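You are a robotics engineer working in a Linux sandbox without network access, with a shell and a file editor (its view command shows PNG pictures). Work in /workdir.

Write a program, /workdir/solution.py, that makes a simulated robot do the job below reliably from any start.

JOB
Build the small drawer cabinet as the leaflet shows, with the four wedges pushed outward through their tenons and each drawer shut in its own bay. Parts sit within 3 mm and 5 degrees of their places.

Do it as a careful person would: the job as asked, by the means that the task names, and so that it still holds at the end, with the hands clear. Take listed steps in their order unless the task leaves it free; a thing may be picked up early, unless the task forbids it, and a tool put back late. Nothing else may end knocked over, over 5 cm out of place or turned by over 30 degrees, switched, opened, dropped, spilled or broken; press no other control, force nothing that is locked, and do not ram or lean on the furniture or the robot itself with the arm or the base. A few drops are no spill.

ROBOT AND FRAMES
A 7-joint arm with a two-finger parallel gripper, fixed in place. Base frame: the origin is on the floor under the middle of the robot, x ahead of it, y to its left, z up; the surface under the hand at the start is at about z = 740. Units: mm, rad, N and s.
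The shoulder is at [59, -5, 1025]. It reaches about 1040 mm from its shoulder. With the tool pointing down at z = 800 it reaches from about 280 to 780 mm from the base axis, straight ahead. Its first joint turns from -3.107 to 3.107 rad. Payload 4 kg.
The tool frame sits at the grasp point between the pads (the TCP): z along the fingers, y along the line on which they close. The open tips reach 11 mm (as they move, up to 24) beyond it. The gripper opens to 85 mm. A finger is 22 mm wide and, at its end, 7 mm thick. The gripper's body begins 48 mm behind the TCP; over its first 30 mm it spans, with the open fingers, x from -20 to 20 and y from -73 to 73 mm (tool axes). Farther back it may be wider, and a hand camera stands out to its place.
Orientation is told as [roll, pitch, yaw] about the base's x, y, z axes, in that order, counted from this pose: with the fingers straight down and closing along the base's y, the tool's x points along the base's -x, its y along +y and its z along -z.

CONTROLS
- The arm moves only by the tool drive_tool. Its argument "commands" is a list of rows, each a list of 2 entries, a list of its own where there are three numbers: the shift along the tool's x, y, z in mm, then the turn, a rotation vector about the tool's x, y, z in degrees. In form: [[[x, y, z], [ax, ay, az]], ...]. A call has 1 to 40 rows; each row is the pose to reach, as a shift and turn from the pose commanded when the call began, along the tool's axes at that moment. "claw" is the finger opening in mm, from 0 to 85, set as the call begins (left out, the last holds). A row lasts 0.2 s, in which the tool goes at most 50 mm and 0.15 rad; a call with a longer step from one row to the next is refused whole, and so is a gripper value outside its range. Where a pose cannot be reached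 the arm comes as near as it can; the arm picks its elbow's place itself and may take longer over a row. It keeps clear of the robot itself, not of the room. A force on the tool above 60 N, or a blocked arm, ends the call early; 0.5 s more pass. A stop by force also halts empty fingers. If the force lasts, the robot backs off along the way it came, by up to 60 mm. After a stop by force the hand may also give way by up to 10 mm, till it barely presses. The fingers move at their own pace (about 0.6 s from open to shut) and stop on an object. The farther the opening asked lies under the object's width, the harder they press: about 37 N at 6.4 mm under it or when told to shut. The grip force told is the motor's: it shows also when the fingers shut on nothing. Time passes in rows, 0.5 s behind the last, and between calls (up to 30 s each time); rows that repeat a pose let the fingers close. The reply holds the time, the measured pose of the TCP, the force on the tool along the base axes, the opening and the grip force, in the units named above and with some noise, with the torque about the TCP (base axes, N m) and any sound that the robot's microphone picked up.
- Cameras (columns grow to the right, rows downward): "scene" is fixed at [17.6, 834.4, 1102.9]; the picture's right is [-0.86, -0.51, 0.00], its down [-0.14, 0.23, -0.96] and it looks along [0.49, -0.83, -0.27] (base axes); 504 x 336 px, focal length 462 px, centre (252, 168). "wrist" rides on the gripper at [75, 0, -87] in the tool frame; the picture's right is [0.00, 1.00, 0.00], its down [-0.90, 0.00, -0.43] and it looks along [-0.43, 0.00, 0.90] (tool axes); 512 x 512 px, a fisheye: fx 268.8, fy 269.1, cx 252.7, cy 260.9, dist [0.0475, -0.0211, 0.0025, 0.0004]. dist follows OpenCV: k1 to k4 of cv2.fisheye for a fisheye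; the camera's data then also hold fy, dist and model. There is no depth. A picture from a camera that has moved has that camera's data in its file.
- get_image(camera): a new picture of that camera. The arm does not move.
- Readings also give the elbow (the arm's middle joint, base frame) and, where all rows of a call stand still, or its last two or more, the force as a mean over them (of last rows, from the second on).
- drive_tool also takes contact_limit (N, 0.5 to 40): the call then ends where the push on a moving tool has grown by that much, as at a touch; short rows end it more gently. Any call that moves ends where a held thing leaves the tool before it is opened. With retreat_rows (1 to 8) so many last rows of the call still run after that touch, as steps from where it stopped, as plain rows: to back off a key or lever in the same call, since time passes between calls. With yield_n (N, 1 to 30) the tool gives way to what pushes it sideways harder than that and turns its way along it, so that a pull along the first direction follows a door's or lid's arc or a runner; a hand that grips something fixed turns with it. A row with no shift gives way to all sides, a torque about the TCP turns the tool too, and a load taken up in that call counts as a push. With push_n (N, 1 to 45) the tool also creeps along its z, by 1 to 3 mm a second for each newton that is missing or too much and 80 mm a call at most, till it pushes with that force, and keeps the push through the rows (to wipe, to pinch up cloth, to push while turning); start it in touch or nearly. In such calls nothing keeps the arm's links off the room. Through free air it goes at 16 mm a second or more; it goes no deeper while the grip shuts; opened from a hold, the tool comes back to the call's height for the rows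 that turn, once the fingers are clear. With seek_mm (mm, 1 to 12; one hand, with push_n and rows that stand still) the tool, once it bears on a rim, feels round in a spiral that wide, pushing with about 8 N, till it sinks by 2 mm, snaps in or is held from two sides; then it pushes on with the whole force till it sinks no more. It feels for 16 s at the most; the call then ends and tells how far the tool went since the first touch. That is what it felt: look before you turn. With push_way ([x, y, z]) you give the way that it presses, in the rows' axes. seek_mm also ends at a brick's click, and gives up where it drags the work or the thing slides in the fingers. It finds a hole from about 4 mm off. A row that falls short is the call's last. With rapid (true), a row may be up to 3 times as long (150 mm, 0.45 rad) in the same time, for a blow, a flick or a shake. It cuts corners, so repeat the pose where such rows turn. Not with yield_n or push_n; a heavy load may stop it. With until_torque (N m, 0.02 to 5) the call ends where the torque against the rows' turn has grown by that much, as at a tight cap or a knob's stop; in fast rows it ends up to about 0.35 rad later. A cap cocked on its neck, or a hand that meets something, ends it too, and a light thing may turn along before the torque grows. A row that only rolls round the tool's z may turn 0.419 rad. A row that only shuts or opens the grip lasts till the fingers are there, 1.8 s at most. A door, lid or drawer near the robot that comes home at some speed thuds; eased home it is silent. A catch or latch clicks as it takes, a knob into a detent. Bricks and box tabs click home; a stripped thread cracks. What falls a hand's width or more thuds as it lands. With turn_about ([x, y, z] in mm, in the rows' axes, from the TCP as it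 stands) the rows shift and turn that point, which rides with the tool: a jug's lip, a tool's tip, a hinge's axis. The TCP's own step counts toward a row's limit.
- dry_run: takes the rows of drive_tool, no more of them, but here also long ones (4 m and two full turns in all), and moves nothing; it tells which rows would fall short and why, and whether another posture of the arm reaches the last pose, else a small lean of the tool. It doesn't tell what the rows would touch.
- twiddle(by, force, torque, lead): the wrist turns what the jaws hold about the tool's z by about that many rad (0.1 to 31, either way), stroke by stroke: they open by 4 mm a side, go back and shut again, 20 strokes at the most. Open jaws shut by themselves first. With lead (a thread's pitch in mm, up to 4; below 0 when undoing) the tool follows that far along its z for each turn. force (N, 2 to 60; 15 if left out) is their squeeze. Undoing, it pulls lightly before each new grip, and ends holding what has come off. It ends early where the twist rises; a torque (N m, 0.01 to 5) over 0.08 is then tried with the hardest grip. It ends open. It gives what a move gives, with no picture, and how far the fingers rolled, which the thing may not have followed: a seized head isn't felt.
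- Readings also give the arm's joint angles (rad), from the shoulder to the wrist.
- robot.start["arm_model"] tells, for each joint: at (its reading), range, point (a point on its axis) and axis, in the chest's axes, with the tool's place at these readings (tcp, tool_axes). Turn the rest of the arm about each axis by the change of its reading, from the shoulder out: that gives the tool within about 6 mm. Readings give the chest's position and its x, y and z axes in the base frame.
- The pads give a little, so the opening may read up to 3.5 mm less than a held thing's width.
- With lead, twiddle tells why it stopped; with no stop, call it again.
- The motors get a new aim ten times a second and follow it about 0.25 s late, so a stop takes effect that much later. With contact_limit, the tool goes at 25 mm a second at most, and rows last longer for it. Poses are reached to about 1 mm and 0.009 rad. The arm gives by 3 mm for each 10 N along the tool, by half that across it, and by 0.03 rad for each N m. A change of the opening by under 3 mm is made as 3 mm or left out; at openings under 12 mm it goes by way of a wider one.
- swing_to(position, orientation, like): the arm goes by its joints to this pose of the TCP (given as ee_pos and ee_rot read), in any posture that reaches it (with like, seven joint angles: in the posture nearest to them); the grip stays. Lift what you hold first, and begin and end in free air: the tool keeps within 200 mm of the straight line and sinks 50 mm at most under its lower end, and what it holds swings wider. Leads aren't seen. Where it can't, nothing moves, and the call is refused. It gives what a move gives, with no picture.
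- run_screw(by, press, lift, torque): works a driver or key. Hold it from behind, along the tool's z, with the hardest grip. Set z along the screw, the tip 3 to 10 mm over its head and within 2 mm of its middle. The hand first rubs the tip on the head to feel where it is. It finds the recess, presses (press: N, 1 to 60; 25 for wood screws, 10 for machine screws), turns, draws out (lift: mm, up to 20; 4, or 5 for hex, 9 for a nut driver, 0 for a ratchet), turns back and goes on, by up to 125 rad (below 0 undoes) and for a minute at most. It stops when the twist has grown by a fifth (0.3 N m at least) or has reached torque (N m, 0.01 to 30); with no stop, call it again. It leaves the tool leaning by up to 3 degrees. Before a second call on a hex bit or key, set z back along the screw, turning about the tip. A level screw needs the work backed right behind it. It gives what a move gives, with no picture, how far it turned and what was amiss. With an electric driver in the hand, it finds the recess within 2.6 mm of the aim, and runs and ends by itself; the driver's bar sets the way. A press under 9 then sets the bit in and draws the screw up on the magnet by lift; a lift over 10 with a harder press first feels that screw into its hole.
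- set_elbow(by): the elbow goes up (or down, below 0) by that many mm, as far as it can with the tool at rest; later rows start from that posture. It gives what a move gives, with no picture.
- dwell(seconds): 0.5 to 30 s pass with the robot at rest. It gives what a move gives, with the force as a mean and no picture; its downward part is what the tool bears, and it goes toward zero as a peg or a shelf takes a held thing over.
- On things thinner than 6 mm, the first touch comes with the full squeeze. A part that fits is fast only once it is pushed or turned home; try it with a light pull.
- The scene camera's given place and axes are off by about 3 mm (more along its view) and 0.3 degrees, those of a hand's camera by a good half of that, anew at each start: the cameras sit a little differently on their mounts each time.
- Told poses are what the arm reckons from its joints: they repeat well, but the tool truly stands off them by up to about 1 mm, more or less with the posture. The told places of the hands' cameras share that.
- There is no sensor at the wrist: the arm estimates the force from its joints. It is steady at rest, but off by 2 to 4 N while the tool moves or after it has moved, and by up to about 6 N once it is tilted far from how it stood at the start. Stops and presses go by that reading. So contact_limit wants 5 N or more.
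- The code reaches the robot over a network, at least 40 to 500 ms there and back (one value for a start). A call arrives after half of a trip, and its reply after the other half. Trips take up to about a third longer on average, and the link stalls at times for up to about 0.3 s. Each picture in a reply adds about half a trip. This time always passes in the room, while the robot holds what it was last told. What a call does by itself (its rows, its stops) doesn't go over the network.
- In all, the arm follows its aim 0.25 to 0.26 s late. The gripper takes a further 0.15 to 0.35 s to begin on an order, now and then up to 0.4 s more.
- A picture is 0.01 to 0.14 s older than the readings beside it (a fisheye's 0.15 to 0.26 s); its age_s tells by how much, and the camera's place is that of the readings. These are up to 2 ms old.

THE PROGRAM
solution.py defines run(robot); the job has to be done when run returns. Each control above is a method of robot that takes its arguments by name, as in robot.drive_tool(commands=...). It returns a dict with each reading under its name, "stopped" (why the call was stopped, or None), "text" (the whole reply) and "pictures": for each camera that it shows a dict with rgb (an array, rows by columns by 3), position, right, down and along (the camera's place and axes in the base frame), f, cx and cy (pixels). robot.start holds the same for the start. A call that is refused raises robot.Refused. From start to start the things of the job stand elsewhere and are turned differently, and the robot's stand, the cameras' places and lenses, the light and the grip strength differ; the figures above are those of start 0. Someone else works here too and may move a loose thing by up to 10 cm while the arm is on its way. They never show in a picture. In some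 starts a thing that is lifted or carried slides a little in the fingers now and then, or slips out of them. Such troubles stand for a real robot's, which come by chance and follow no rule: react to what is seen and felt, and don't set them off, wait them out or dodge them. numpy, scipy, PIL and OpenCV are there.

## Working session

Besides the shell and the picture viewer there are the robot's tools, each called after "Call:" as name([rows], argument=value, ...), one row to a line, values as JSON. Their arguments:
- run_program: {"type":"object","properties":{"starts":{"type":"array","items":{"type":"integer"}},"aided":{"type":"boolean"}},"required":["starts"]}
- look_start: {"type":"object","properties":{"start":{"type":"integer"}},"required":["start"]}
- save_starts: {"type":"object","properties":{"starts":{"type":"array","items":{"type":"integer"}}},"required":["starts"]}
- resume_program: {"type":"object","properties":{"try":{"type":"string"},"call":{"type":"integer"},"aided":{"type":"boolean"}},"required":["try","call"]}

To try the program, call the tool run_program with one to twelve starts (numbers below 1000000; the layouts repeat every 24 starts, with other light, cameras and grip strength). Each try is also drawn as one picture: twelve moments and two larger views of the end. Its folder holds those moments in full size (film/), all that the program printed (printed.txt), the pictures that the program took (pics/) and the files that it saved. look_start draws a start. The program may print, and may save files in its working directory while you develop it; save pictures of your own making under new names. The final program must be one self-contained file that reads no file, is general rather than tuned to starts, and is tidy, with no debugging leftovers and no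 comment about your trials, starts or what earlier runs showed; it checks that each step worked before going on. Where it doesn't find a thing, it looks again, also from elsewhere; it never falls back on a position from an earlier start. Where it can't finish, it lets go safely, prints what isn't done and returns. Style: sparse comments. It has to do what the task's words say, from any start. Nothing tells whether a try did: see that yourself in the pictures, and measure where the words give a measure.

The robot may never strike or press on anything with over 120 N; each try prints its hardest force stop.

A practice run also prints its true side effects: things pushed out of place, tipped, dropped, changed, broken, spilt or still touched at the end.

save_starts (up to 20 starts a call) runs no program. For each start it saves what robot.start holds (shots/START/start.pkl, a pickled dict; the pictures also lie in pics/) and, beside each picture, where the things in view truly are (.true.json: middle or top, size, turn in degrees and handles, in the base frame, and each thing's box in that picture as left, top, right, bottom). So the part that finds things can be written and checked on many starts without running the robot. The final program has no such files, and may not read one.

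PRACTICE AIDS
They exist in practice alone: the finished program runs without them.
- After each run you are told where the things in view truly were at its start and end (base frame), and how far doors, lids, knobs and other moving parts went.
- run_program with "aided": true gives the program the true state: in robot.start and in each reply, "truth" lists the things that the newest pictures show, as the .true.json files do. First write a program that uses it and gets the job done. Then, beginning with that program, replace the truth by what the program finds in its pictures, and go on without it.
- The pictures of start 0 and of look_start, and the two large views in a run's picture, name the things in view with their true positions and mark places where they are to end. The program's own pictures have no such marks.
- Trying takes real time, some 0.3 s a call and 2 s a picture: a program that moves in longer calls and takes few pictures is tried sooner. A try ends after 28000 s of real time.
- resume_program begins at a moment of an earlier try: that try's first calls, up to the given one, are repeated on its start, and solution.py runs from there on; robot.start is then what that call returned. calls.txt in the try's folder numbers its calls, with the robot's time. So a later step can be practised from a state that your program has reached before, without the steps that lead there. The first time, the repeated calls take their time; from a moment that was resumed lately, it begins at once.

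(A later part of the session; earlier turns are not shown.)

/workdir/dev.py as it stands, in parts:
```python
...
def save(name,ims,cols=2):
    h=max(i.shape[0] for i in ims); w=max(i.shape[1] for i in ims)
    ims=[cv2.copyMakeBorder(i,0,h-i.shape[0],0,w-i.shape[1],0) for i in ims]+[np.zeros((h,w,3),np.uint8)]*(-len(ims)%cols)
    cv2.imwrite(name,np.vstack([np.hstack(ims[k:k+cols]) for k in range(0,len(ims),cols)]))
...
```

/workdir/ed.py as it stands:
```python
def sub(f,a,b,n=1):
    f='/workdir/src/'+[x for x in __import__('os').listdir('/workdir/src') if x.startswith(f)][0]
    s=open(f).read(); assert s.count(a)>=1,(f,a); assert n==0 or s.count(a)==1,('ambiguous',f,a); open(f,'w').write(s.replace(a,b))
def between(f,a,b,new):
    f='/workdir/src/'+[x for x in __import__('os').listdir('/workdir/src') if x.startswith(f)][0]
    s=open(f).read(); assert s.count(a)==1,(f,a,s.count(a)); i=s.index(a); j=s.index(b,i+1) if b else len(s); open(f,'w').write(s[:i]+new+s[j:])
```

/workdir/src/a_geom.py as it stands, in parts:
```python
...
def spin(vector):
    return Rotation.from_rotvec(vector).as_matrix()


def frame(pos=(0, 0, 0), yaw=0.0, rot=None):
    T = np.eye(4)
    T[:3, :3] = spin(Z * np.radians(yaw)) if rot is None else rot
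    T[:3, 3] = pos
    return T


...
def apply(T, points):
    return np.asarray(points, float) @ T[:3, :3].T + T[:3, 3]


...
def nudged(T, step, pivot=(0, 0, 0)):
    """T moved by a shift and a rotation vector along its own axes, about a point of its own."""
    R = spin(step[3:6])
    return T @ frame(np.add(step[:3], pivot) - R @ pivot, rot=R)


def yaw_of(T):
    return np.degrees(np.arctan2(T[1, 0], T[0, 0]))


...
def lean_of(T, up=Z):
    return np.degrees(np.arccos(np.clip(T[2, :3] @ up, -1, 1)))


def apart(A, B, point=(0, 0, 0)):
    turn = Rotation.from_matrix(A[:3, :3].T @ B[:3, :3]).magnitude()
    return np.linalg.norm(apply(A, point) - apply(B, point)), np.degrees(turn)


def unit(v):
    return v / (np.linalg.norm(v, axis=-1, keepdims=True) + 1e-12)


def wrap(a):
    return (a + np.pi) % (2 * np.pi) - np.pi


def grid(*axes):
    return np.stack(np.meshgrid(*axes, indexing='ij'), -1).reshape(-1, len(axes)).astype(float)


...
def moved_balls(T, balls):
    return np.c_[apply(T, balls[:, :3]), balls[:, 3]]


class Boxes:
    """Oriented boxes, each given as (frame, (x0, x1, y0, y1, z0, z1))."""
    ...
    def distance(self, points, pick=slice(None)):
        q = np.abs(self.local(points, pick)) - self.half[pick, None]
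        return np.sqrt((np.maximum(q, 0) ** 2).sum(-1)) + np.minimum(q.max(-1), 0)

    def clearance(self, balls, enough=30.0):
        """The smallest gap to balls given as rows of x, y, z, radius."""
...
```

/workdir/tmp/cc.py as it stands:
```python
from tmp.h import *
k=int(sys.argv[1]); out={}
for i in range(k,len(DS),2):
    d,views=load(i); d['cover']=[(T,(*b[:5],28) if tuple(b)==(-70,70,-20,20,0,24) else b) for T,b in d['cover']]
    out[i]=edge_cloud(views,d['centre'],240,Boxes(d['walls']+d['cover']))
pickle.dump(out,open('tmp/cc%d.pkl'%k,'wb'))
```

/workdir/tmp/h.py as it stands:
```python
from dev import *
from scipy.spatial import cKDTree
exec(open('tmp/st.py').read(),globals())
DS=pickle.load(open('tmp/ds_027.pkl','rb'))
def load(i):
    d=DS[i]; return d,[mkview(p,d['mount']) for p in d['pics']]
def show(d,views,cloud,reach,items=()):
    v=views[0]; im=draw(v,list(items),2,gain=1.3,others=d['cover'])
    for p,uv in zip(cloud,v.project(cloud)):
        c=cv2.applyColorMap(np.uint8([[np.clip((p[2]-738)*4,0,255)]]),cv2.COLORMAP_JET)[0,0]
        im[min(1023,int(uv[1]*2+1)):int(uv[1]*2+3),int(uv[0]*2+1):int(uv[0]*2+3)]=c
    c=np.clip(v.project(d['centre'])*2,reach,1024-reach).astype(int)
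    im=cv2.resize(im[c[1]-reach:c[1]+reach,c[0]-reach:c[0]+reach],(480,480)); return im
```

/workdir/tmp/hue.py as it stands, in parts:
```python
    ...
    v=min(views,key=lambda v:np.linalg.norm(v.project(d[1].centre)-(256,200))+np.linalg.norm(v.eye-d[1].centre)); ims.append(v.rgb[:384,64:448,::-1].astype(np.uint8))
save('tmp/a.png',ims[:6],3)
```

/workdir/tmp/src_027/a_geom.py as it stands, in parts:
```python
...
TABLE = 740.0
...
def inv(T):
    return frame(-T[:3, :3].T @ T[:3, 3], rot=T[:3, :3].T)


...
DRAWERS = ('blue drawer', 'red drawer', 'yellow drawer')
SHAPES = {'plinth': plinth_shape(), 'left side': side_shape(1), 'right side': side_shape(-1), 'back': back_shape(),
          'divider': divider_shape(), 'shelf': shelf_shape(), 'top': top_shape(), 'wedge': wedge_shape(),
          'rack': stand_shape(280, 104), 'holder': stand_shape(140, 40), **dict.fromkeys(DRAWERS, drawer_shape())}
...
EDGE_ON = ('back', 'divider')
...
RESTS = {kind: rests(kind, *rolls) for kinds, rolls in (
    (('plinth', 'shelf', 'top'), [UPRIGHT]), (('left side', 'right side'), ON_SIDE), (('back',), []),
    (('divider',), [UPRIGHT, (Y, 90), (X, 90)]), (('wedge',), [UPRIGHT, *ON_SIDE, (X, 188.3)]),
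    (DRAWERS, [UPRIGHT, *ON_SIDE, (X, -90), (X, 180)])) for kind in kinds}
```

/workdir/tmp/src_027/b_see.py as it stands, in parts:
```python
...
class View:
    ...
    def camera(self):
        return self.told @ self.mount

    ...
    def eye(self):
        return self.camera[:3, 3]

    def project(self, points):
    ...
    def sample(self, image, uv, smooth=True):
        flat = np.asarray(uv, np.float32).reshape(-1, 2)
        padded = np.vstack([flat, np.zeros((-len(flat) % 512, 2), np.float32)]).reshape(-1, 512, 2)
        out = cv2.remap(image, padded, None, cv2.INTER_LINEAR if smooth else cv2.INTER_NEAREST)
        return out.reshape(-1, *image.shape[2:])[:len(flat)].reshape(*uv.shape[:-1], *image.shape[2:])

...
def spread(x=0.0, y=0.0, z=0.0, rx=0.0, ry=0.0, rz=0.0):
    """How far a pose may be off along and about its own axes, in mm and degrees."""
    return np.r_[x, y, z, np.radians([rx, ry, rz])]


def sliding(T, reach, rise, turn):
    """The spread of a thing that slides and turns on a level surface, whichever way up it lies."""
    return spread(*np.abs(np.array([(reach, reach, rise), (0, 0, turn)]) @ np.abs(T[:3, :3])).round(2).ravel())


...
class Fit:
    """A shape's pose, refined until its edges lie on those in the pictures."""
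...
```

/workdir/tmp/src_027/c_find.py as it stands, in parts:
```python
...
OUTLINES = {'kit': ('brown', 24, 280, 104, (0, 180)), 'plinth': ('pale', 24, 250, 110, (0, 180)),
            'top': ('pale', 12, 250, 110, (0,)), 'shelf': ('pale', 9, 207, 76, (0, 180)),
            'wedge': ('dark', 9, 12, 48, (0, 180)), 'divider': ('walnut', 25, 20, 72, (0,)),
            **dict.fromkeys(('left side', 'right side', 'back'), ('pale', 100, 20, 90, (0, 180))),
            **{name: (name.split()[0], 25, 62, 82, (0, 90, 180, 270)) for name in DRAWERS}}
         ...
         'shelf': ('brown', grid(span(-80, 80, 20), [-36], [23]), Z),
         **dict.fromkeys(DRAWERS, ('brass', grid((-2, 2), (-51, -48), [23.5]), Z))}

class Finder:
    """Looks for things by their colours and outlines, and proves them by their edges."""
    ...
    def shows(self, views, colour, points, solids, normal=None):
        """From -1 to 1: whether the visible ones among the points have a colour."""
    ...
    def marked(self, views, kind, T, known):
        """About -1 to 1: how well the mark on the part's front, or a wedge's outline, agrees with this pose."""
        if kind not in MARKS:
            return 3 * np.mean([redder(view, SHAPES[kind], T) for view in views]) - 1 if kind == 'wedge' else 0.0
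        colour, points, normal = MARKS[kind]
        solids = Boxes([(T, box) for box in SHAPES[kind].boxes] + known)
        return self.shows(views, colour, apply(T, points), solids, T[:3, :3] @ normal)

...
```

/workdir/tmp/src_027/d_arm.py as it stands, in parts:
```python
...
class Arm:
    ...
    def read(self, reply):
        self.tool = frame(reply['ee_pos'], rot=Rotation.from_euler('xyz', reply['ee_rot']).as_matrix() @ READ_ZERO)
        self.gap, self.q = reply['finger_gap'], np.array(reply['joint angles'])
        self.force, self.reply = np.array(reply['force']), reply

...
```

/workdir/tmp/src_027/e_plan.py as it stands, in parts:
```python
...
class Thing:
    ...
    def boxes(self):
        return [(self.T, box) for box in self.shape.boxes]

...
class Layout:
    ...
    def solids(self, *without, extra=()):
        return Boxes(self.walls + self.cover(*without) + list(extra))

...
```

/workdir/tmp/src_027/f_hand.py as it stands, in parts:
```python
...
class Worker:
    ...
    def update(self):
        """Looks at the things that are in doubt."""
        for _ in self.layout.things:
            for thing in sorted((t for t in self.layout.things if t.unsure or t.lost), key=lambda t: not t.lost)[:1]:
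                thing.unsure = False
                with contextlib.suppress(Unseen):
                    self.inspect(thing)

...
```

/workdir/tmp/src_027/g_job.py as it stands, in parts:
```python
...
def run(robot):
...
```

```bash
cd /workdir && cat > tmp/st2.py <<'E'
def straight_runs(points, count):
    """The two ends of each of the longest straight runs among points."""
    random, runs = np.random.default_rng(0), []
    for _ in range(count):
        pairs = points[cKDTree(points).query_pairs(25, output_type='ndarray')]
        pairs = pairs[np.linalg.norm(pairs[:, 0] - pairs[:, 1], axis=1) > 8]
        if not len(pairs):
            break
        a, b = np.moveaxis(pairs[random.integers(len(pairs), size=300), None], 2, 0)
        on = (np.linalg.norm(np.cross(points - a, unit(b - a)), axis=-1) < 1.3) & (np.linalg.norm(points - a, axis=-1) < 60)
        on = on[on.sum(1).argmax()]
        for _ in range(3):
            middle = np.median(points[on], 0)
            way = np.linalg.svd(points[on] - points[on].mean(0), full_matrices=False)[2][0]
            middle = points[on].mean(0)
            along = (points - middle) @ way
            line = np.linalg.norm(np.cross(points - middle, way), axis=1) < 1.5
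            pieces = np.sort(along[line])
            piece = max(np.split(pieces, np.flatnonzero(np.diff(pieces) > 14) + 1), key=len)
            on = line & (along >= piece[0]) & (along <= piece[-1])
        if len(piece) > 4 and np.ptp(piece) > 12:
            runs.append(middle + np.outer(piece[[0, -1]], way))
        points = points[~on]
    return runs


def axes_along(way):
    across = unit(np.cross(way, np.eye(3)[np.abs(way).argmin()]))
    return np.column_stack([unit(way), across, np.cross(unit(way), across)])


class Outline:
    def __init__(self, shape):
        self.shape, self.lines = shape, np.array(sorted(shape.lines))
        self.tree = cKDTree(np.vstack([np.linspace(a, b, int(np.linalg.norm(b - a)) + 2) for a, b in self.lines]))

    def worth(self, local):
        return np.exp(-0.5 * (self.tree.query(local, distance_upper_bound=6)[0] / 1.8) ** 2).sum(-1)

    def settle(self, T, points):
        for _ in range(12):
            local = apply(inv(T), points)
            gap, k = self.tree.query(local)
            weight = np.exp(-0.5 * (gap / 2.5) ** 2)[:, None] + 1e-9
            a, b = (p - (p * weight).sum(0) / weight.sum() for p in (local, self.tree.data[k]))
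            R = Rotation.align_vectors(a, b, weight[:, 0])[0].as_matrix()
            T = T @ frame(((local - self.tree.data[k] @ R.T) * weight).sum(0) / weight.sum(), rot=R)
        return T

    def poses(self, run, cloud, count):
        """The poses with an edge along a run that explain most of the points."""
        length, poses = np.linalg.norm(run[1] - run[0]), []
        points = cloud[np.linalg.norm(cloud - run.mean(0), axis=1) < self.shape.size]
        few = points[::len(points) // 60 + 1]
        rolls = axes_along(run[1] - run[0]) @ spin(np.outer(np.radians(range(0, 360, 12)), X))
        for a, b in self.lines:
            spare = np.linalg.norm(b - a) - length
            if -9 < spare < 1.5 * length + 10:
                for slide in np.linspace(-spare, spare, int(np.clip(spare / 5, 0, 4)) + 1) / 2 * (spare > 5):
                    T = np.tile(np.eye(4), (len(rolls), 1, 1))
                    T[:, :3, :3] = rolls @ axes_along(b - a).T
                    T[:, :3, 3] = run.mean(0) - T[:, :3, :3] @ ((a + b) / 2 + slide * unit(b - a))
                    poses += list(T[(T[:, 2, :3] @ self.shape.corners.T).min(1) + T[:, 2, 3] > TABLE - 8])
        if not poses:
            return []
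        poses = np.array(poses)
        worth, found = self.worth((few - poses[:, None, :3, 3]) @ poses[:, :3, :3]), []
        for T in poses[np.argsort(-worth)[:400]]:
            if len(found) < count and not any(np.less(apart(T, other, self.shape.middle), (8, 20)).all() for other in found):
                found.append(T)
        found = [self.settle(T, points) for T in found]
        return [(self.worth(apply(inv(T), points)), T) for T in found]


def thinned(cloud, cell=2.0):
    _, k, n = np.unique(np.floor(cloud / cell), axis=0, return_inverse=True, return_counts=True)
    return np.stack([np.bincount(k.ravel(), c) for c in cloud.T], 1) / n[:, None]


FLIPS = {'divider': [frame(), *[nudged(frame(), np.r_[0, 0, 0, np.pi * e], (0, 0, 24.5)) for e in np.eye(3)]],
         'back': [frame(), *[nudged(frame(), np.r_[0, 0, 0, np.pi * e], (0, 0, 75.5)) for e in np.eye(3)]]}
def canonical(kind, T):
    return max((T @ F for F in FLIPS.get(kind, [frame()])), key=lambda T: T[2, :3] @ (-0.3, 0.6, 1))


def locate(finder, views, kind, cloud, known, solids, count=24):
    shape, cloud = SHAPES[kind], thinned(cloud)
    outline = Outline(shape)
    cands = sorted((c for run in straight_runs(cloud, 12) for c in outline.poses(run, cloud, 10)), key=lambda c: -c[0])
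    tried, fits = [], []
    for worth, T in cands:
        T = canonical(kind, T)
        if any(np.less(apart(T, other, shape.middle), (5, 12)).all() for other in tried): continue
        if sum(apart(T, other, shape.middle)[0] < shape.size / 2 for other in tried) >= 14: continue
        balls = moved_balls(T, shape.balls())
        if (balls[:, 2] - balls[:, 3]).min() < TABLE - 5 or solids.clearance(balls) > 8: continue
        tried.append(T)
        fit = Fit(views, shape, T, spread(*[3] * 3, *[min(8, 700 / shape.size)] * 3), known, coarse=False)
        fit.worth = outline.worth(apply(inv(fit.T), cloud)); fit.w0 = worth
        balls = moved_balls(fit.T, shape.balls())
        fit.clear = solids.clearance(balls); fit.low = (balls[:, 2] - balls[:, 3]).min() - TABLE
        fit.mark = finder.marked(views, kind, fit.T, known)
        fit.colour = finder.shows(views, OUTLINES[kind][0], balls[:, :3], Boxes(known))
        fits.append(fit)
        if len(fits) >= count: break
    return fits
E
cat >> tmp/h.py <<'E'
exec(open('tmp/st2.py').read(),globals())
CC={**pickle.load(open('tmp/cc0.pkl','rb')),**pickle.load(open('tmp/cc1.pkl','rb'))}
def finder_of(d):
    f=Finder.__new__(Finder); f.table=d['table']; f.depth_doubt=0; return f
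ZC={'plinth':12,'left side':86.5,'right side':86.5,'back':75.5,'divider':24.5,'shelf':11.5,'top':29,'wedge':8}
def err(d,T):
    c=apply(T,(0,-8 if d['kind'] in DRAWERS else 0,ZC.get(d['kind'],20)))
    if not d['true']: return 'c%s'%c.round()
    t=min(d['true'],key=lambda t:np.linalg.norm(c-t['centre'])); e=np.linalg.norm(c-t['centre'])
    return 'far' if e>25 else 'e%.1f y%d t%d/%d'%(e,np.degrees(wrap(np.radians(yaw_of(T)+90*(d['kind']=='wedge')-t['yaw']))),lean_of(T),t['tilt'])
E
cat > tmp/t.py <<'E'
from tmp.h import *
for i in map(int,sys.argv[1:]):
    d,views=load(i); t=time.time(); S=Boxes(d['walls']+d['cover'])
    fits=locate(finder_of(d),views,d['kind'],CC[i],d['cover'],S)
    print(i,d['kind'],len(CC[i]),len(fits),'%.0fs'%(time.time()-t))
    for f in sorted(fits,key=lambda f:-f.score*min(1,f.worth/30))[:4]: print('    s%.2f n%d w%.0f/%.0f cl%.1f m%.2f c%.1f'%(f.score,f.count,f.worth,f.w0,f.clear,f.mark,f.colour),err(d,f.T))
E
export OMP_NUM_THREADS=1 OPENBLAS_NUM_THREADS=1; ./r tmp/t.py 0 3 18 20 34 35 > tmp/o0 2>&1 & ./r tmp/t.py 40 45 52 56 67 77 > tmp/o1 2>&1; wait; cat tmp/o0 tmp/o1
```

```text
0 wedge 192 24 1s
    s0.72 n249 w57/59 cl-2.9 m1.34 c1.0 e2.9 y0 t6/0
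    s0.67 n290 w51/59 cl-4.0 m1.33 c1.0 e6.8 y-179 t172/0
    s0.65 n284 w36/57 cl-3.7 m1.28 c1.0 e4.3 y1 t169/0
    s0.64 n272 w56/57 cl-6.0 m1.31 c1.0 e2.8 y179 t16/0
3 wedge 791 24 1s
    s0.70 n281 w38/69 cl0.1 m-0.99 c-0.5 far
    s0.68 n363 w52/72 cl-0.9 m-0.98 c-0.5 far
    s0.62 n283 w54/63 cl-9.1 m-0.80 c-0.2 far
    s0.55 n299 w58/72 cl1.7 m-0.98 c-0.5 far
18 divider 498 18 1s
    s0.42 n409 w50/54 cl-9.1 m0.00 c-0.9 far
    s0.35 n444 w36/42 cl-8.4 m0.00 c-0.8 far
    s0.31 n488 w42/50 cl-9.2 m0.00 c-1.0 far
    s0.28 n656 w27/35 cl4.2 m0.00 c-1.0 far
20 divider 357 3 0s
    s0.82 n480 w126/126 cl-1.4 m0.00 c-0.8 e1.6 y179 t0/0
    s0.16 n481 w3/4 cl7.3 m0.00 c-1.0 far
    s0.14 n487 w3/4 cl4.9 m0.00 c-1.0 far
34 wedge 35 9 0s
    s0.40 n304 w20/21 cl5.5 m-0.13 c0.5 e9.1 y-179 t6/90
    s0.44 n233 w16/21 cl3.7 m-0.28 c0.8 e8.7 y4 t14/90
    s0.31 n228 w20/21 cl-4.5 m-0.98 c-0.1 e20.5 y-178 t7/90
    s0.29 n238 w19/21 cl-8.3 m-1.00 c-0.3 e24.5 y0 t4/90
35 wedge 72 6 0s
    s0.26 n388 w9/15 cl-2.1 m0.39 c0.8 e5.2 y178 t54/90
    s0.29 n350 w8/15 cl-3.1 m0.58 c0.9 e2.3 y167 t25/90
    s0.16 n272 w14/16 cl0.6 m-0.78 c-0.6 e25.0 y171 t86/90
    s0.29 n352 w7/15 cl-1.0 m0.53 c0.9 e4.2 y-12 t149/90
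40 divider 338 3 0s
    s0.69 n601 w108/110 cl-14.3 m0.00 c-0.7 e1.3 y0 t13/13
    s0.56 n624 w94/103 cl-10.9 m0.00 c-0.7 e6.5 y0 t12/13
    s0.04 n404 w3/4 cl1.0 m0.00 c-1.0 far
45 divider 574 4 1s
    s0.47 n521 w84/85 cl-12.2 m0.00 c-0.9 e4.2 y6 t26/13
    s0.47 n428 w84/86 cl-5.5 m0.00 c-0.9 e22.4 y32 t69/13
    s0.35 n510 w71/108 cl-15.5 m0.00 c-0.6 e6.6 y-5 t19/13
    s0.29 n433 w66/102 cl-14.7 m0.00 c-0.6 e6.1 y-3 t19/13
52 top 2267 24 4s
    s0.82 n1340 w351/415 cl-2.3 m0.00 c0.9 e1.4 y0 t0/0
    s0.82 n1340 w351/415 cl-2.3 m0.00 c0.9 e1.4 y-179 t0/0
    s0.38 n986 w62/86 cl-13.8 m0.00 c0.6 far
    s0.38 n986 w62/86 cl-13.8 m0.00 c0.6 far
56 left side 2055 24 5s
    s0.70 n1949 w550/644 cl-3.6 m0.00 c1.0 e3.9 y0 t87/87
    s0.55 n1994 w566/462 cl-3.5 m0.00 c1.0 e4.0 y0 t86/87
    s0.52 n1901 w420/503 cl-4.4 m0.00 c0.9 e12.8 y0 t87/87
    s0.41 n1340 w172/383 cl-1.8 m0.00 c1.0 e2.8 y170 t84/87
67 divider 374 4 0s
    s0.70 n390 w85/86 cl-8.7 m0.00 c-0.8 e18.5 y179 t90/0
    s0.69 n533 w110/112 cl-1.2 m0.00 c-0.7 e2.9 y179 t4/0
    s0.58 n382 w85/66 cl-8.9 m0.00 c-0.7 e14.2 y179 t89/0
    s0.50 n571 w92/96 cl-1.9 m0.00 c-0.6 e16.3 y179 t6/0
77 red drawer 987 24 2s
    s0.73 n494 w179/211 cl-0.1 m0.00 c1.0 c[252. 445. 760.]
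    s0.72 n494 w180/212 cl-0.2 m0.00 c1.0 c[238. 441. 760.]
    s0.50 n880 w265/276 cl-0.1 m0.91 c1.0 c[252. 445. 760.]
    s0.45 n879 w241/250 cl-1.1 m-0.90 c1.0 c[237. 441. 760.]
```

```bash
cd /workdir && cat > tmp/v.py <<'E'
from tmp.h import *
ims=[]
for i in map(int,sys.argv[1:]):
    d,views=load(i)
    if d['true']: d['centre']=np.array(min(d['true'],key=lambda t:np.linalg.norm(t['centre']-d['centre']))['centre'],float)
    im=show(d,views,CC[i],200); cv2.putText(im,'%d %s'%(i,d['kind']),(4,14),0,0.5,(255,255,255)); ims.append(im)
save('tmp/a.png',ims,3)
E
./r tmp/v.py 3 18 35 45 67 77
```

```text
(no output)
```

View /workdir/tmp/a.png

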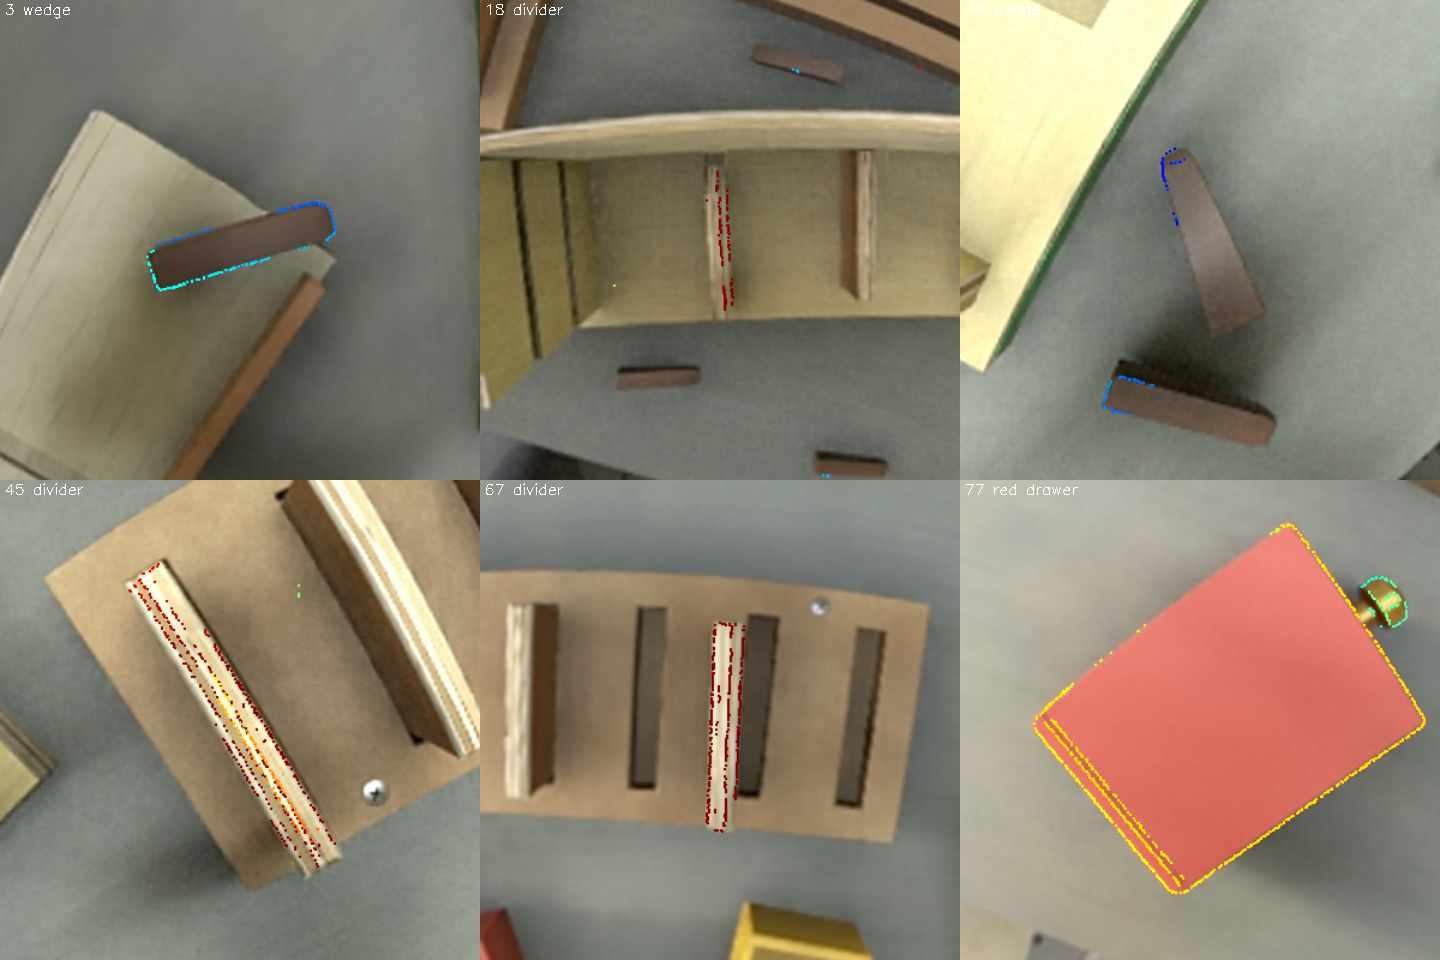

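```bash
cd /workdir && cat > tmp/st.py <<'E'
PAR=dict(w=(0.25,0.35,0.3),lv=(2.5,0.05),base=0.0,need=0.5,lw=(1,1,1),firsts=3,sig=0.7)
def rays_of(view, uv):
    fx, fy, cx, cy, k = view.lens
    xy = (uv - (cx, cy)) / (fx, fy)
    t = np.linspace(0, 1.5, 300)
    t = np.interp(np.linalg.norm(xy, axis=1), t * np.polyval([*k[::-1], 1], t * t), t)[:, None]
    return np.c_[np.sin(t) * unit(xy), np.cos(t)] @ view.camera[:3, :3].T


class Ridges:
    """All edges in a picture: for each pixel on one its ray, its plane through the eye, and the step in colour."""

    def __init__(self, view):
        dx, dy = (cv2.Sobel(view.tones, -1, *order) * np.float32(PAR['w']) for order in ((1, 0), (0, 1)))
        xx, xy, yy = (cv2.GaussianBlur((a * b).sum(-1), (0, 0), 0.6) for a, b in ((dx, dx), (dx, dy), (dy, dy)))
        angle, level = np.arctan2(2 * xy, xx - yy) / 2, PAR['lv'][0] + PAR['lv'][1] * view.tones[..., 0]
        across = np.stack([np.cos(angle), np.sin(angle)], -1)
        step = dx * across[..., :1] + dy * across[..., 1:]
        g, uv = np.linalg.norm(step, axis=-1), np.moveaxis(np.indices(angle.shape)[::-1], 0, -1)
        left, right = (view.sample(g, uv + k * across) for k in (-1, 1))
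        on = (g > np.maximum(level, np.maximum(left, right))) & (view.open > 0)
        uv = (uv + across * ((right - left) / (2 * (2 * g - left - right) + 1e-6))[..., None])[on]
        self.view, self.rays, self.step = view, rays_of(view, uv), (step / level[..., None])[on] * PAR['lw']
        self.planes = unit(np.cross(self.rays, rays_of(view, uv + across[on][:, ::-1] * (1, -1))))
        self.nearest = cv2.distanceTransformWithLabels(np.uint8(~on), cv2.DIST_L2, 3, labelType=cv2.DIST_LABEL_PIXEL)[1] - 1

    def agree(self, points, planes, steps):
        """From 0 to 1: whether edges like the given ones show at the points."""
        view = self.view
        k = view.sample(np.float32(self.nearest), view.project(points), False).astype(int)
        rays, alike = unit(points - view.eye), (self.planes[k] * planes).sum(-1)
        off = (269 * (rays * self.planes[k]).sum(-1) / PAR['sig']) ** 2 + (269 / 1.8) ** 2 * ((rays - self.rays[k]) ** 2).sum(-1)
        other = self.step[k] * np.sign(alike)[..., None]
        likeness = 2 * (other * steps).sum(-1) / (other ** 2 + steps ** 2).sum(-1)
        return np.exp(-0.5 * off - (1 - alike ** 2) / 0.3) * np.maximum(PAR['base'] + (1 - PAR['base']) * likeness, 0)


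def edge_cloud(views, point, reach, solids):
    """Points on the edges that pictures taken side by side show round a point, but for those of known solids."""
    ridges, cloud = [Ridges(view) for view in views], []
    for first in ridges[:PAR['firsts']]:
        eye = first.view.eye
        pick = np.linalg.norm(np.cross(first.rays, point - eye), axis=1) < reach
        rays, planes, steps = (a[pick][::2, None] for a in (first.rays, first.planes, first.step))
        far = np.linalg.norm(point - eye) + reach + 60
        points = eye + rays / np.linspace(1 / far, 1 / 85, 220)[:, None]
        votes = sum(other.agree(points, planes, steps) for other in ridges if other is not first)
        votes *= points[..., 2] > TABLE - 8
        best = points[np.arange(len(points)), votes.argmax(1)][votes.max(1) > PAR['need'] * (len(views) - 1)]
        cloud.append(best[solids.distance(best).min(0) > 3.5])
    cloud = np.vstack(cloud)
    return cloud[cKDTree(cloud).query_ball_point(cloud, 3.5, return_length=True) > 3] if len(cloud) else cloud
E
cat > tmp/t.py <<'E'
from tmp.h import *
P0=dict(PAR)
VARS=[{},dict(need=.4),dict(base=.4),dict(base=.4,need=.4),dict(w=(.25,.6,.3)),dict(w=(.25,.6,.3),lw=(.5,1,1),base=.3),dict(w=(.25,.6,.3),lw=(.5,1,1),base=.3,need=.42,lv=(2,.035)),dict(w=(.25,.6,.3),lw=(.5,1,1),base=.3,need=.42,sig=1.0)]
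for i in map(int,sys.argv[1:]):
    d,views=load(i); S=Boxes(d['walls']+d['cover']); c=np.array(min(d['true'],key=lambda t:np.linalg.norm(t['centre']-d['centre']))['centre'],float); o=[]
    for v in VARS:
        PAR.update(P0); PAR.update(v); cl=thinned(edge_cloud(views,c,80,S)); n=np.linalg.norm(cl-c,axis=1)<SHAPES[d['kind']].size/2+3; o.append('%3d/%3d'%(n.sum(),(~n).sum()))
    print(i,d['kind'][:5],*o)
E
export OMP_NUM_THREADS=1 OPENBLAS_NUM_THREADS=1; ./r tmp/t.py 34 35 36 37 28 31 54 > tmp/o0 2>&1 & ./r tmp/t.py 18 45 67 9 24 26 38 > tmp/o1 2>&1; wait; cat tmp/o0 tmp/o1
```

```text
34 wedge  30/  0  70/ 12  29/  0  74/ 14  23/  0  23/  0  59/ 15  68/  9
35 wedge  26/ 20  85/ 22  59/ 24 134/ 24  53/ 22 113/ 23 135/ 31 143/ 27
36 wedge  15/  2  30/  2  37/  2  70/  2  65/  0  88/  0  92/  0 108/  0
37 wedge  30/  4  90/  9  80/  4 131/  8  65/  4 126/  4 129/ 13 143/  0
28 wedge  83/  0 100/  0  95/  0  98/  2  91/  0  97/  0 102/  0  98/  5
31 wedge  56/  0  71/  0  80/  3  94/  4 103/  0 109/  9 118/  6 119/ 16
54 wedge  61/  0  66/  8  60/  0  64/ 12  59/  0  60/  0  70/  8  67/ 10
18 divid  96/  2 113/  9 109/  2 123/  9  79/  0  88/  0 112/ 13 125/  4
45 divid 251/  4 404/ 26 314/ 17 460/ 36 264/ 10 291/ 16 468/ 59 467/ 69
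67 divid 193/  0 215/  4 196/  0 220/  4 180/  4 178/  4 199/ 10 209/  5
9 wedge  66/  0  75/  0  73/  0  78/  0  66/  0  87/  0  88/  0  87/  0
24 wedge  65/  0  98/ 13  95/  3 100/ 17 100/  3 103/  0 103/ 11 113/  6
26 wedge  67/  2  85/  3  81/  3  95/  4  95/  0 105/  2 121/  4 122/  1
38 wedge  77/  0  92/  1  92/  0 108/  1  86/  0 104/  0 120/  3 111/  3
```

```bash
cd /workdir && sed -i "s/^PAR=.*/PAR=dict(w=(0.25,0.6,0.3),lv=(2.5,0.05),base=0.3,need=0.46,lw=(.5,1,1),firsts=3,sig=0.8)/" tmp/st.py && sed -i 's/^CC=.*/CC={**pickle.load(open("tmp\/cc0.pkl","rb")),**pickle.load(open("tmp\/cc1.pkl","rb"))}\nfor d in DS: d["cover"]=[(T,(*b[:5],28) if tuple(b)==(-70,70,-20,20,0,24) else b) for T,b in d["cover"]]/' tmp/h.py && export OMP_NUM_THREADS=1 OPENBLAS_NUM_THREADS=1 && (./r tmp/cc.py 0 & ./r tmp/cc.py 1; wait) && ./r - <<'E'
from ed import *
sub('c',"""         **dict.fromkeys(DRAWERS, ('brass', grid((-2, 2), (-51, -48), [23.5]), Z))}""","""         **dict.fromkeys(DRAWERS, ('brass', grid((-2, 2), (-51, -49), (15, 20)), None))}""")
sub('c',"""        solids = Boxes([(T, box) for box in SHAPES[kind].boxes] + known)
        return self.shows(views, colour, apply(T, points), solids, T[:3, :3] @ normal)""","""        solids = Boxes([(T, box) for box in SHAPES[kind].boxes[:5]] + known)
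        return self.shows(views, colour, apply(T, points), solids, normal if normal is None else T[:3, :3] @ normal)""")
s=open('tmp/st2.py').read(); s=s[:s.index('FLIPS =')]
s+='''
TURNS = Rotation.create_group('O').as_matrix().round()
def lookalikes(shape, T):
    """The poses in which a shape fills about the same room."""
    ends = np.array(sorted(shape.lines)).reshape(-1, 3)
    middle, extent = (ends.min(0) + ends.max(0)) / 2, np.ptp(ends, axis=0)
    return [T @ frame(middle - R @ middle, rot=R) for R in TURNS if np.abs(np.abs(R) @ extent - extent).max() < 8]


def at_rest(kind, T):
    rest = min(RESTS[kind], key=lambda rest: lean_of(T, rest[2, :3]), default=np.eye(4))
    if lean_of(T, rest[2, :3]) > 15:
        return None
    R = Rotation.align_vectors([rest[2, :3]], [T[2, :3]])[0].inv().as_rotvec()
    return nudged(T, np.r_[0, 0, 0, R], SHAPES[kind].middle)


def canonical(kind, T):
    return max(lookalikes(SHAPES[kind], T), key=lambda T: T[2, :3] @ (-0.3, 0.6, 1)) if kind in EDGE_ON else T


def locate(finder, views, kind, cloud, known, solids, slots, priors=()):
    shape, cloud = SHAPES[kind], thinned(cloud)
    outline = Outline(shape)
    holes = Boxes([(T, box) for T in slots for box in shape.boxes])
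    def rate(T, limits, coarse, bonus=0.0):
        fit = Fit(views, shape, T, limits, known, coarse=coarse)
        fit.worth = outline.worth(apply(inv(fit.T), cloud)) / shape.size
        balls = moved_balls(fit.T, shape.balls())
        free = balls[holes.distance(balls[:, :3]).min(0, initial=9) > 2]
        fit.deep = max(0, -solids.clearance(free)) if len(free) else 0
        fit.gap = max(0, solids.clearance(balls))
        fit.mark = finder.marked(views, kind, fit.T, known)
        fit.colour = 0.5 if kind == 'divider' else finder.shows(views, OUTLINES[kind][0], balls[:, :3], Boxes(known))
        fit.bonus = bonus
        fit.merit = (fit.score * fit.count / (fit.count + 50) + 0.2 * fit.colour + 0.12 * fit.mark + 0.25 * min(fit.worth, 2) + bonus
                     - 0.02 * max(0, fit.deep - 2.5) - 0.02 * max(0, fit.gap - 3))
        return fit
    cands = sorted((c for run in straight_runs(cloud, 16) for c in outline.poses(run, cloud, 10)), key=lambda c: -c[0])
    tried = []
    for worth, T in cands:
        T = canonical(kind, T)
        if any(np.less(apart(T, other, shape.middle), (4, 10)).all() for other in tried): continue
        if sum(apart(T, other, shape.middle)[0] < shape.size / 2 for other in tried) >= 10: continue
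        if solids.clearance(moved_balls(T, shape.balls())) > 10: continue
        tried.append(T)
    loose = spread(*[3] * 3, *[min(8, 700 / shape.size)] * 3)
    fits = [rate(T, loose, False) for T in tried[:60] + list(priors)]
    fits += [rate(T, sliding(T, 2, 2, 2), False, 0.05) for T in slots]
    for fit in sorted(fits, key=lambda f: -f.merit)[:3]:
        for T in [fit.T] if kind in EDGE_ON else lookalikes(shape, fit.T):
            fits.append(rate(T, loose, True))
            T = at_rest(kind, T)
            if T is not None:
                fits.append(rate(T, sliding(T, 4, 5, min(8, 700 / shape.size)), True, 0.05))
    return sorted(fits, key=lambda f: -f.merit)
'''
open('tmp/st2.py','w').write(s)
E
cat > tmp/t.py <<'E'
from tmp.h import *
ids=[i for i in range(len(DS)) if not DS[i]['true'] or min(np.linalg.norm((t['centre']-DS[i]['centre'])[:2]) for t in DS[i]['true'])<200] if sys.argv[2]=='all' else list(map(int,sys.argv[2:]))
for i in ids[int(sys.argv[1])::2]:
    d,views=load(i); t=time.time(); S=Boxes(d['walls']+d['cover'])
    slots=[T for T in d['slots'] if np.linalg.norm((T[:3,3]-d['centre'])[:2])<220]
    fits=locate(finder_of(d),views,d['kind'],CC[i],d['cover'],S,slots)
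    def s(f): return 'M%.2f s%.2f w%.1f d%.0f m%.1f c%.1f %s'%(f.merit,f.score,f.worth,f.deep-f.gap,f.mark,f.colour,'R'*(f.bonus>0))+err(d,f.T)
    other=[f for f in fits if not np.less(apart(canonical(d['kind'],f.T),canonical(d['kind'],fits[0].T),f.shape.middle),(8,30)).all()]
    print('%02d'%i,d['kind'][:5],'%.0fs'%(time.time()-t),' | '.join(s(f) for f in fits[:1]+other[:1]),flush=True)
E
./r tmp/t.py 0 all > tmp/o0 2>&1 & ./r tmp/t.py 1 all > tmp/o1 2>&1; wait; cat tmp/o0 tmp/o1 | sort
```

```text
00 wedge 6s M1.32 s0.74 w1.2 d2 m1.3 c1.0 Re2.2 y0 t0/0 | M1.17 s0.64 w1.1 d2 m1.3 c1.0 e5.2 y179 t174/0
02 wedge 8s M1.24 s0.75 w0.8 d2 m1.3 c1.0 Re2.2 y0 t0/0 | M1.16 s0.65 w0.8 d1 m1.3 c1.0 Re5.1 y179 t171/0
03 wedge 7s M1.25 s0.69 w1.2 d2 m1.3 c0.9 Re1.6 y0 t0/0 | M1.15 s0.57 w1.1 d1 m1.2 c0.9 Re4.8 y179 t171/0
04 wedge 5s M1.32 s0.80 w0.9 d0 m1.5 c0.9 Re1.1 y0 t0/0 | M1.25 s0.72 w0.9 d-1 m1.4 c0.9 Re3.5 y-179 t171/0
05 wedge 6s M1.38 s0.75 w1.6 d1 m1.4 c0.6 Re1.2 y0 t0/0 | M1.33 s0.69 w1.6 d0 m1.3 c0.7 Re4.3 y-179 t171/0
06 wedge 6s M1.42 s0.72 w1.6 d1 m1.3 c0.9 Re1.1 y0 t0/0 | M1.39 s0.70 w1.6 d-0 m1.0 c0.9 Re4.0 y179 t171/0
07 wedge 7s M1.58 s0.78 w2.0 d2 m1.3 c0.9 Re2.7 y0 t0/0 | M1.48 s0.69 w2.1 d2 m1.1 c0.9 Re5.5 y179 t171/0
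09 wedge 6s M1.27 s0.75 w0.9 d2 m1.5 c1.0 Re2.3 y0 t0/0 | M1.23 s0.74 w0.7 d1 m1.5 c1.0 Re4.9 y-179 t171/0
10 wedge 7s M1.51 s0.74 w2.1 d1 m1.3 c0.9 Re1.0 y0 t0/0 | M1.48 s0.71 w2.1 d0 m1.2 c0.9 Re4.2 y-179 t171/0
17 divid 2s M0.93 s0.46 w1.6 d-1 m0.0 c0.5 e5.9 y-179 t13/0 | M0.73 s0.30 w1.2 d-1 m0.0 c0.5 Re6.9 y-175 t0/0
18 divid 2s M0.76 s0.61 w0.3 d0 m0.0 c0.5 Re7.2 y0 t0/8 | M0.60 s0.48 w0.6 d6 m0.0 c0.5 far
20 divid 2s M1.22 s0.82 w1.3 d1 m0.0 c0.5 Re1.6 y0 t0/0 | M1.15 s0.79 w1.3 d1 m0.0 c0.5 e1.9 y0 t1/0
21 divid 0s M0.35 s0.49 w0.0 d0 m0.0 c0.5 Rfar | M0.34 s0.32 w0.0 d7 m0.0 c0.5 Rfar
22 plint 7s M1.60 s0.91 w2.6 d1 m0.0 c0.8 Re1.4 y0 t0/0 | M1.55 s0.86 w2.5 d1 m0.0 c0.8 Re1.4 y-179 t0/0
23 plint 8s M1.50 s0.86 w2.0 d2 m0.0 c0.8 e1.3 y0 t0/0 | M1.45 s0.81 w2.0 d2 m0.0 c0.8 e1.3 y-179 t0/0
24 wedge 6s M1.42 s0.75 w1.4 d1 m1.4 c1.0 Re4.8 y-179 t171/0 | M1.40 s0.73 w1.4 d1 m1.5 c1.0 Re1.9 y0 t0/0
25 wedge 8s M1.50 s0.76 w1.8 d1 m1.3 c1.0 Re1.5 y0 t0/0 | M1.48 s0.72 w1.9 d1 m1.2 c1.0 Re4.6 y-179 t171/0
26 wedge 6s M1.42 s0.76 w1.4 d2 m1.4 c1.0 Re2.2 y0 t0/0 | M1.40 s0.74 w1.4 d2 m1.4 c1.0 Re5.7 y-179 t171/0
27 wedge 5s M1.36 s0.66 w1.6 d1 m1.3 c1.0 Re1.6 y0 t0/0 | M1.35 s0.66 w1.6 d1 m1.2 c1.0 Re4.7 y-179 t171/0
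28 wedge 6s M1.22 s0.74 w0.8 d0 m1.4 c1.0 Re0.9 y9 t89/90 | M1.19 s0.67 w0.9 d1 m1.5 c1.0 Re4.0 y8 t89/90
29 wedge 7s M1.39 s0.74 w1.4 d3 m1.2 c1.0 Re2.7 y0 t89/90 | M1.29 s0.65 w1.4 d3 m1.1 c1.0 Re4.3 y7 t89/90
30 wedge 5s M1.42 s0.72 w1.8 d2 m1.2 c0.9 Re1.9 y0 t89/90 | M1.22 s0.56 w1.7 d1 m1.3 c0.9 e3.8 y140 t91/90
31 wedge 7s M1.31 s0.66 w1.4 d-1 m1.5 c0.8 Re1.7 y3 t89/90 | M1.14 s0.62 w1.2 d-2 m1.4 c0.9 e5.7 y-43 t89/90
32 wedge 6s M1.37 s0.80 w1.2 d0 m1.2 c1.0 Re4.6 y9 t89/90 | M1.20 s0.63 w1.1 d1 m1.3 c1.0 Re1.7 y-1 t89/90
33 wedge 6s M1.54 s0.81 w1.9 d2 m1.3 c1.0 Re1.8 y0 t89/90 | M1.30 s0.54 w1.8 d1 m1.3 c1.0 Re4.3 y0 t89/90
34 wedge 5s M1.20 s0.91 w0.3 d3 m1.2 c1.0 Re2.7 y-5 t89/90 | M1.09 s0.76 w0.4 d4 m1.2 c1.0 Re4.9 y-4 t89/90
35 wedge 6s M1.34 s0.62 w1.8 d1 m1.2 c0.9 Re0.9 y0 t89/90 | M1.21 s0.58 w1.5 d0 m1.2 c1.0 e3.8 y136 t92/90
36 wedge 5s M1.21 s0.68 w0.9 d-0 m1.4 c1.0 Re0.4 y-1 t89/90 | M1.14 s0.63 w0.8 d-1 m1.4 c1.0 Re4.2 y-8 t89/90
37 wedge 7s M1.26 s0.64 w1.4 d-0 m1.3 c0.9 Re0.6 y0 t89/90 | M1.18 s0.62 w1.2 d-1 m1.1 c0.9 Re4.6 y-7 t89/90
38 wedge 5s M1.41 s0.78 w1.3 d2 m1.4 c1.0 Re2.5 y0 t0/0 | M1.36 s0.74 w1.3 d2 m1.3 c1.0 Re5.8 y-179 t171/0
39 wedge 5s M1.45 s0.72 w1.7 d1 m1.3 c1.0 Re1.1 y0 t0/0 | M1.39 s0.67 w1.7 d0 m1.2 c1.0 Re4.2 y-179 t171/0
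40 divid 2s M1.10 s0.72 w1.4 d0 m0.0 c0.5 e1.2 y0 t13/13 | M0.75 s0.53 w0.5 d0 m0.0 c0.5 Re2.7 y0 t0/13
42 wedge 5s M1.33 s0.71 w1.2 d-0 m1.4 c1.0 Re4.0 y179 t171/0 | M1.32 s0.70 w1.2 d1 m1.5 c1.0 Re1.4 y0 t0/0
43 wedge 6s M1.43 s0.72 w1.6 d-1 m1.3 c1.0 Re0.9 y0 t0/0 | M1.38 s0.69 w1.6 d-1 m1.3 c1.0 Re3.1 y179 t171/0
44 divid 2s M1.14 s0.74 w1.4 d1 m0.0 c0.5 e2.5 y0 t13/13 | M0.79 s0.55 w0.6 d0 m0.0 c0.5 Re4.2 y0 t0/13
45 divid 3s M0.84 s0.44 w1.4 d0 m0.0 c0.5 e8.8 y0 t15/13 | M0.82 s0.39 w1.4 d0 m0.0 c0.5 e6.5 y0 t13/13
46 divid 2s M1.30 s0.83 w1.7 d0 m0.0 c0.5 e1.7 y0 t16/16 | M0.96 s0.51 w1.5 d0 m0.0 c0.5 e10.9 y0 t15/16
47 divid 1s M1.07 s0.71 w1.3 d0 m0.0 c0.5 e3.2 y-178 t17/13 | M1.05 s0.69 w1.3 d0 m0.0 c0.5 e9.4 y-179 t13/13
48 divid 2s M1.22 s0.69 w2.0 d2 m0.0 c0.5 e2.4 y-179 t12/13 | M0.71 s0.51 w1.7 d16 m0.0 c0.5 e17.2 y2 t77/13
49 divid 2s M1.19 s0.74 w1.5 d0 m0.0 c0.5 Re2.5 y0 t0/0 | M1.18 s0.74 w1.5 d0 m0.0 c0.5 Re2.8 y-179 t0/0
51 divid 3s M1.32 s0.74 w2.0 d0 m0.0 c0.5 Re2.1 y0 t0/0 | M1.31 s0.74 w2.0 d0 m0.0 c0.5 Re2.1 y-179 t0/0
52 top 8s M1.30 s0.81 w1.2 d1 m0.0 c0.9 Re1.2 y0 t0/0 | M1.30 s0.81 w1.2 d1 m0.0 c0.9 Re1.2 y-179 t0/0
53 top 10s M1.60 s0.90 w2.0 d1 m0.0 c0.9 Re1.0 y0 t0/0 | M1.60 s0.90 w2.0 d1 m0.0 c0.9 Re1.0 y-179 t0/0
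54 wedge 6s M1.08 s0.62 w0.8 d3 m1.4 c1.0 e4.5 y154 t91/90 | M1.03 s0.54 w0.9 d4 m1.3 c1.0 Re3.9 y8 t89/90
55 wedge 6s M0.46 s0.64 w0.1 d7 m-0.5 c0.0 Rfar | M0.46 s0.38 w0.1 d2 m-0.5 c0.6 Rfar
56 left  11s M1.36 s0.70 w2.6 d4 m0.0 c1.0 e3.9 y0 t87/87 | M1.22 s0.70 w1.5 d4 m0.0 c1.0 e3.8 y178 t86/87
58 left  12s M1.41 s0.75 w4.4 d2 m0.0 c0.9 e3.1 y0 t87/87 | M1.39 s0.75 w2.4 d3 m0.0 c0.9 e3.2 y-179 t87/87
59 left  12s M1.49 s0.78 w3.2 d1 m0.0 c0.9 Re1.8 y25 t89/90 | M1.48 s0.86 w1.7 d2 m0.0 c0.9 Re2.1 y-154 t89/90
60 left  14s M1.51 s0.85 w1.9 d2 m0.0 c0.9 Re2.2 y-154 t89/90 | M1.50 s0.79 w3.8 d2 m0.0 c0.9 Re1.9 y25 t89/90
61 back 1s M0.49 s0.43 w0.3 d0 m0.0 c-0.0 Re2.5 y0 t0/2 | M0.30 s0.30 w0.1 d0 m0.0 c-0.1 Re9.3 y0 t0/2
62 back 1s M0.83 s0.64 w0.7 d0 m0.0 c0.3 e2.9 y-179 t1/2 | M0.76 s0.53 w0.7 d0 m0.0 c0.2 Re3.1 y-179 t0/2
63 back 1s M0.36 s0.34 w0.0 d0 m0.0 c-0.0 Re9.3 y0 t0/2 | M0.08 s0.14 w0.0 d0 m0.0 c-0.5 Rfar
64 back 2s M0.86 s0.67 w0.7 d0 m0.0 c0.4 e2.7 y179 t2/2 | M0.62 s0.55 w0.7 d10 m0.0 c0.2 Re3.4 y179 t0/2
65 back 2s M0.79 s0.86 w0.8 d2 m0.0 c-0.9 e1.8 y179 t82/83 | M0.39 s0.46 w0.6 d1 m0.0 c-1.0 far
67 divid 2s M1.21 s0.82 w1.3 d1 m0.0 c0.5 Re1.9 y179 t0/0 | M1.07 s0.69 w1.3 d1 m0.0 c0.5 e2.6 y179 t3/0
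68 divid 3s M1.17 s0.71 w1.5 d2 m0.0 c0.5 Re2.4 y179 t0/0 | M0.87 s0.44 w1.5 d-0 m0.0 c0.5 e6.3 y177 t23/0
69 divid 2s M1.25 s0.82 w1.5 d1 m0.0 c0.5 Re1.9 y179 t0/0 | M1.23 s0.83 w1.5 d1 m0.0 c0.5 e1.9 y179 t1/0
70 divid 5s M1.24 s0.79 w1.7 d0 m0.0 c0.5 e1.5 y0 t1/0 | M1.20 s0.72 w1.6 d0 m0.0 c0.5 Re1.4 y179 t0/0
71 divid 2s M1.33 s0.86 w1.6 d3 m0.0 c0.5 Re3.3 y179 t0/0 | M0.95 s0.55 w1.4 d3 m0.0 c0.5 e9.5 y179 t4/0
73 divid 4s M1.22 s0.78 w1.5 d1 m0.0 c0.5 e0.9 y179 t1/0 | M1.22 s0.78 w1.5 d0 m0.0 c0.5 e0.8 y0 t1/0
74 wedge 6s M1.33 s0.71 w1.2 d1 m1.6 c1.0 Re1.2 y0 t0/0 | M1.28 s0.70 w0.9 d-1 m1.6 c1.0 Re3.4 y-179 t171/0
75 wedge 7s M1.39 s0.67 w1.7 d2 m1.4 c1.0 Re6.4 y179 t171/0 | M1.38 s0.64 w1.7 d3 m1.4 c1.0 Re2.9 y0 t0/0
76 red d 6s M1.25 s0.73 w0.9 d-1 m1.0 c1.0 Rc[252. 446. 761.] | M1.06 s0.45 w1.1 d-0 m0.9 c1.0 Rc[252. 446. 760.]
77 red d 6s M1.42 s0.73 w1.6 d-0 m1.0 c1.0 Rc[252. 445. 760.] | M1.33 s0.50 w2.3 d-0 m0.9 c1.0 Rc[252. 445. 760.]
78 red d 6s M1.16 s0.68 w0.7 d-0 m0.9 c1.0 Rc[252. 445. 760.] | M1.00 s0.43 w1.0 d0 m0.9 c1.0 Rc[252. 445. 760.]
79 red d 6s M1.29 s0.46 w2.2 d0 m0.9 c1.0 Rc[253. 445. 760.] | M1.27 s0.68 w1.4 d1 m0.9 c1.0 c[252. 445. 760.]
80 red d 4s M-0.15 s0.04 w0.1 d5 m0.0 c-0.9 c[228. 676. 782.] | M-0.15 s0.07 w0.1 d8 m0.0 c-0.9 Rc[238. 674. 783.]
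81 red d 3s M0.18 s0.46 w0.0 d3 m0.2 c-0.9 c[335. 550. 796.] | M0.13 s0.36 w0.1 d0 m0.0 c-0.9 c[340. 544. 816.]
82 red d 1s M0.05 s0.00 w0.0 d0 m0.0 c0.0 Rc[582. 217. 784.] | M0.05 s0.00 w0.0 d0 m0.0 c0.0 Rc[577. 205. 784.]
83 red d 2s M0.14 s0.91 w0.0 d0 m-0.7 c-0.3 Rc[559. 166. 783.] | M0.14 s0.91 w0.0 d0 m-0.8 c-0.3 Rc[559. 166. 783.]
84 red d 2s M0.05 s0.00 w0.0 d0 m0.0 c0.0 Rc[582. 217. 784.] | M0.05 s0.00 w0.0 d0 m0.0 c0.0 Rc[577. 205. 784.]
85 divid 2s M1.14 s0.77 w1.2 d0 m0.0 c0.5 Re2.2 y0 t0/0 | M1.14 s0.77 w1.2 d0 m0.0 c0.5 Re2.4 y179 t0/0
86 divid 3s M1.29 s0.76 w1.8 d0 m0.0 c0.5 Re3.1 y0 t0/0 | M1.29 s0.76 w1.8 d0 m0.0 c0.5 Re3.1 y179 t0/0
<string>:46: UserWarning: Optimal rotation is not uniquely or poorly defined for the given sets of vectors.
<string>:46: UserWarning: Optimal rotation is not uniquely or poorly defined for the given sets of vectors.
```

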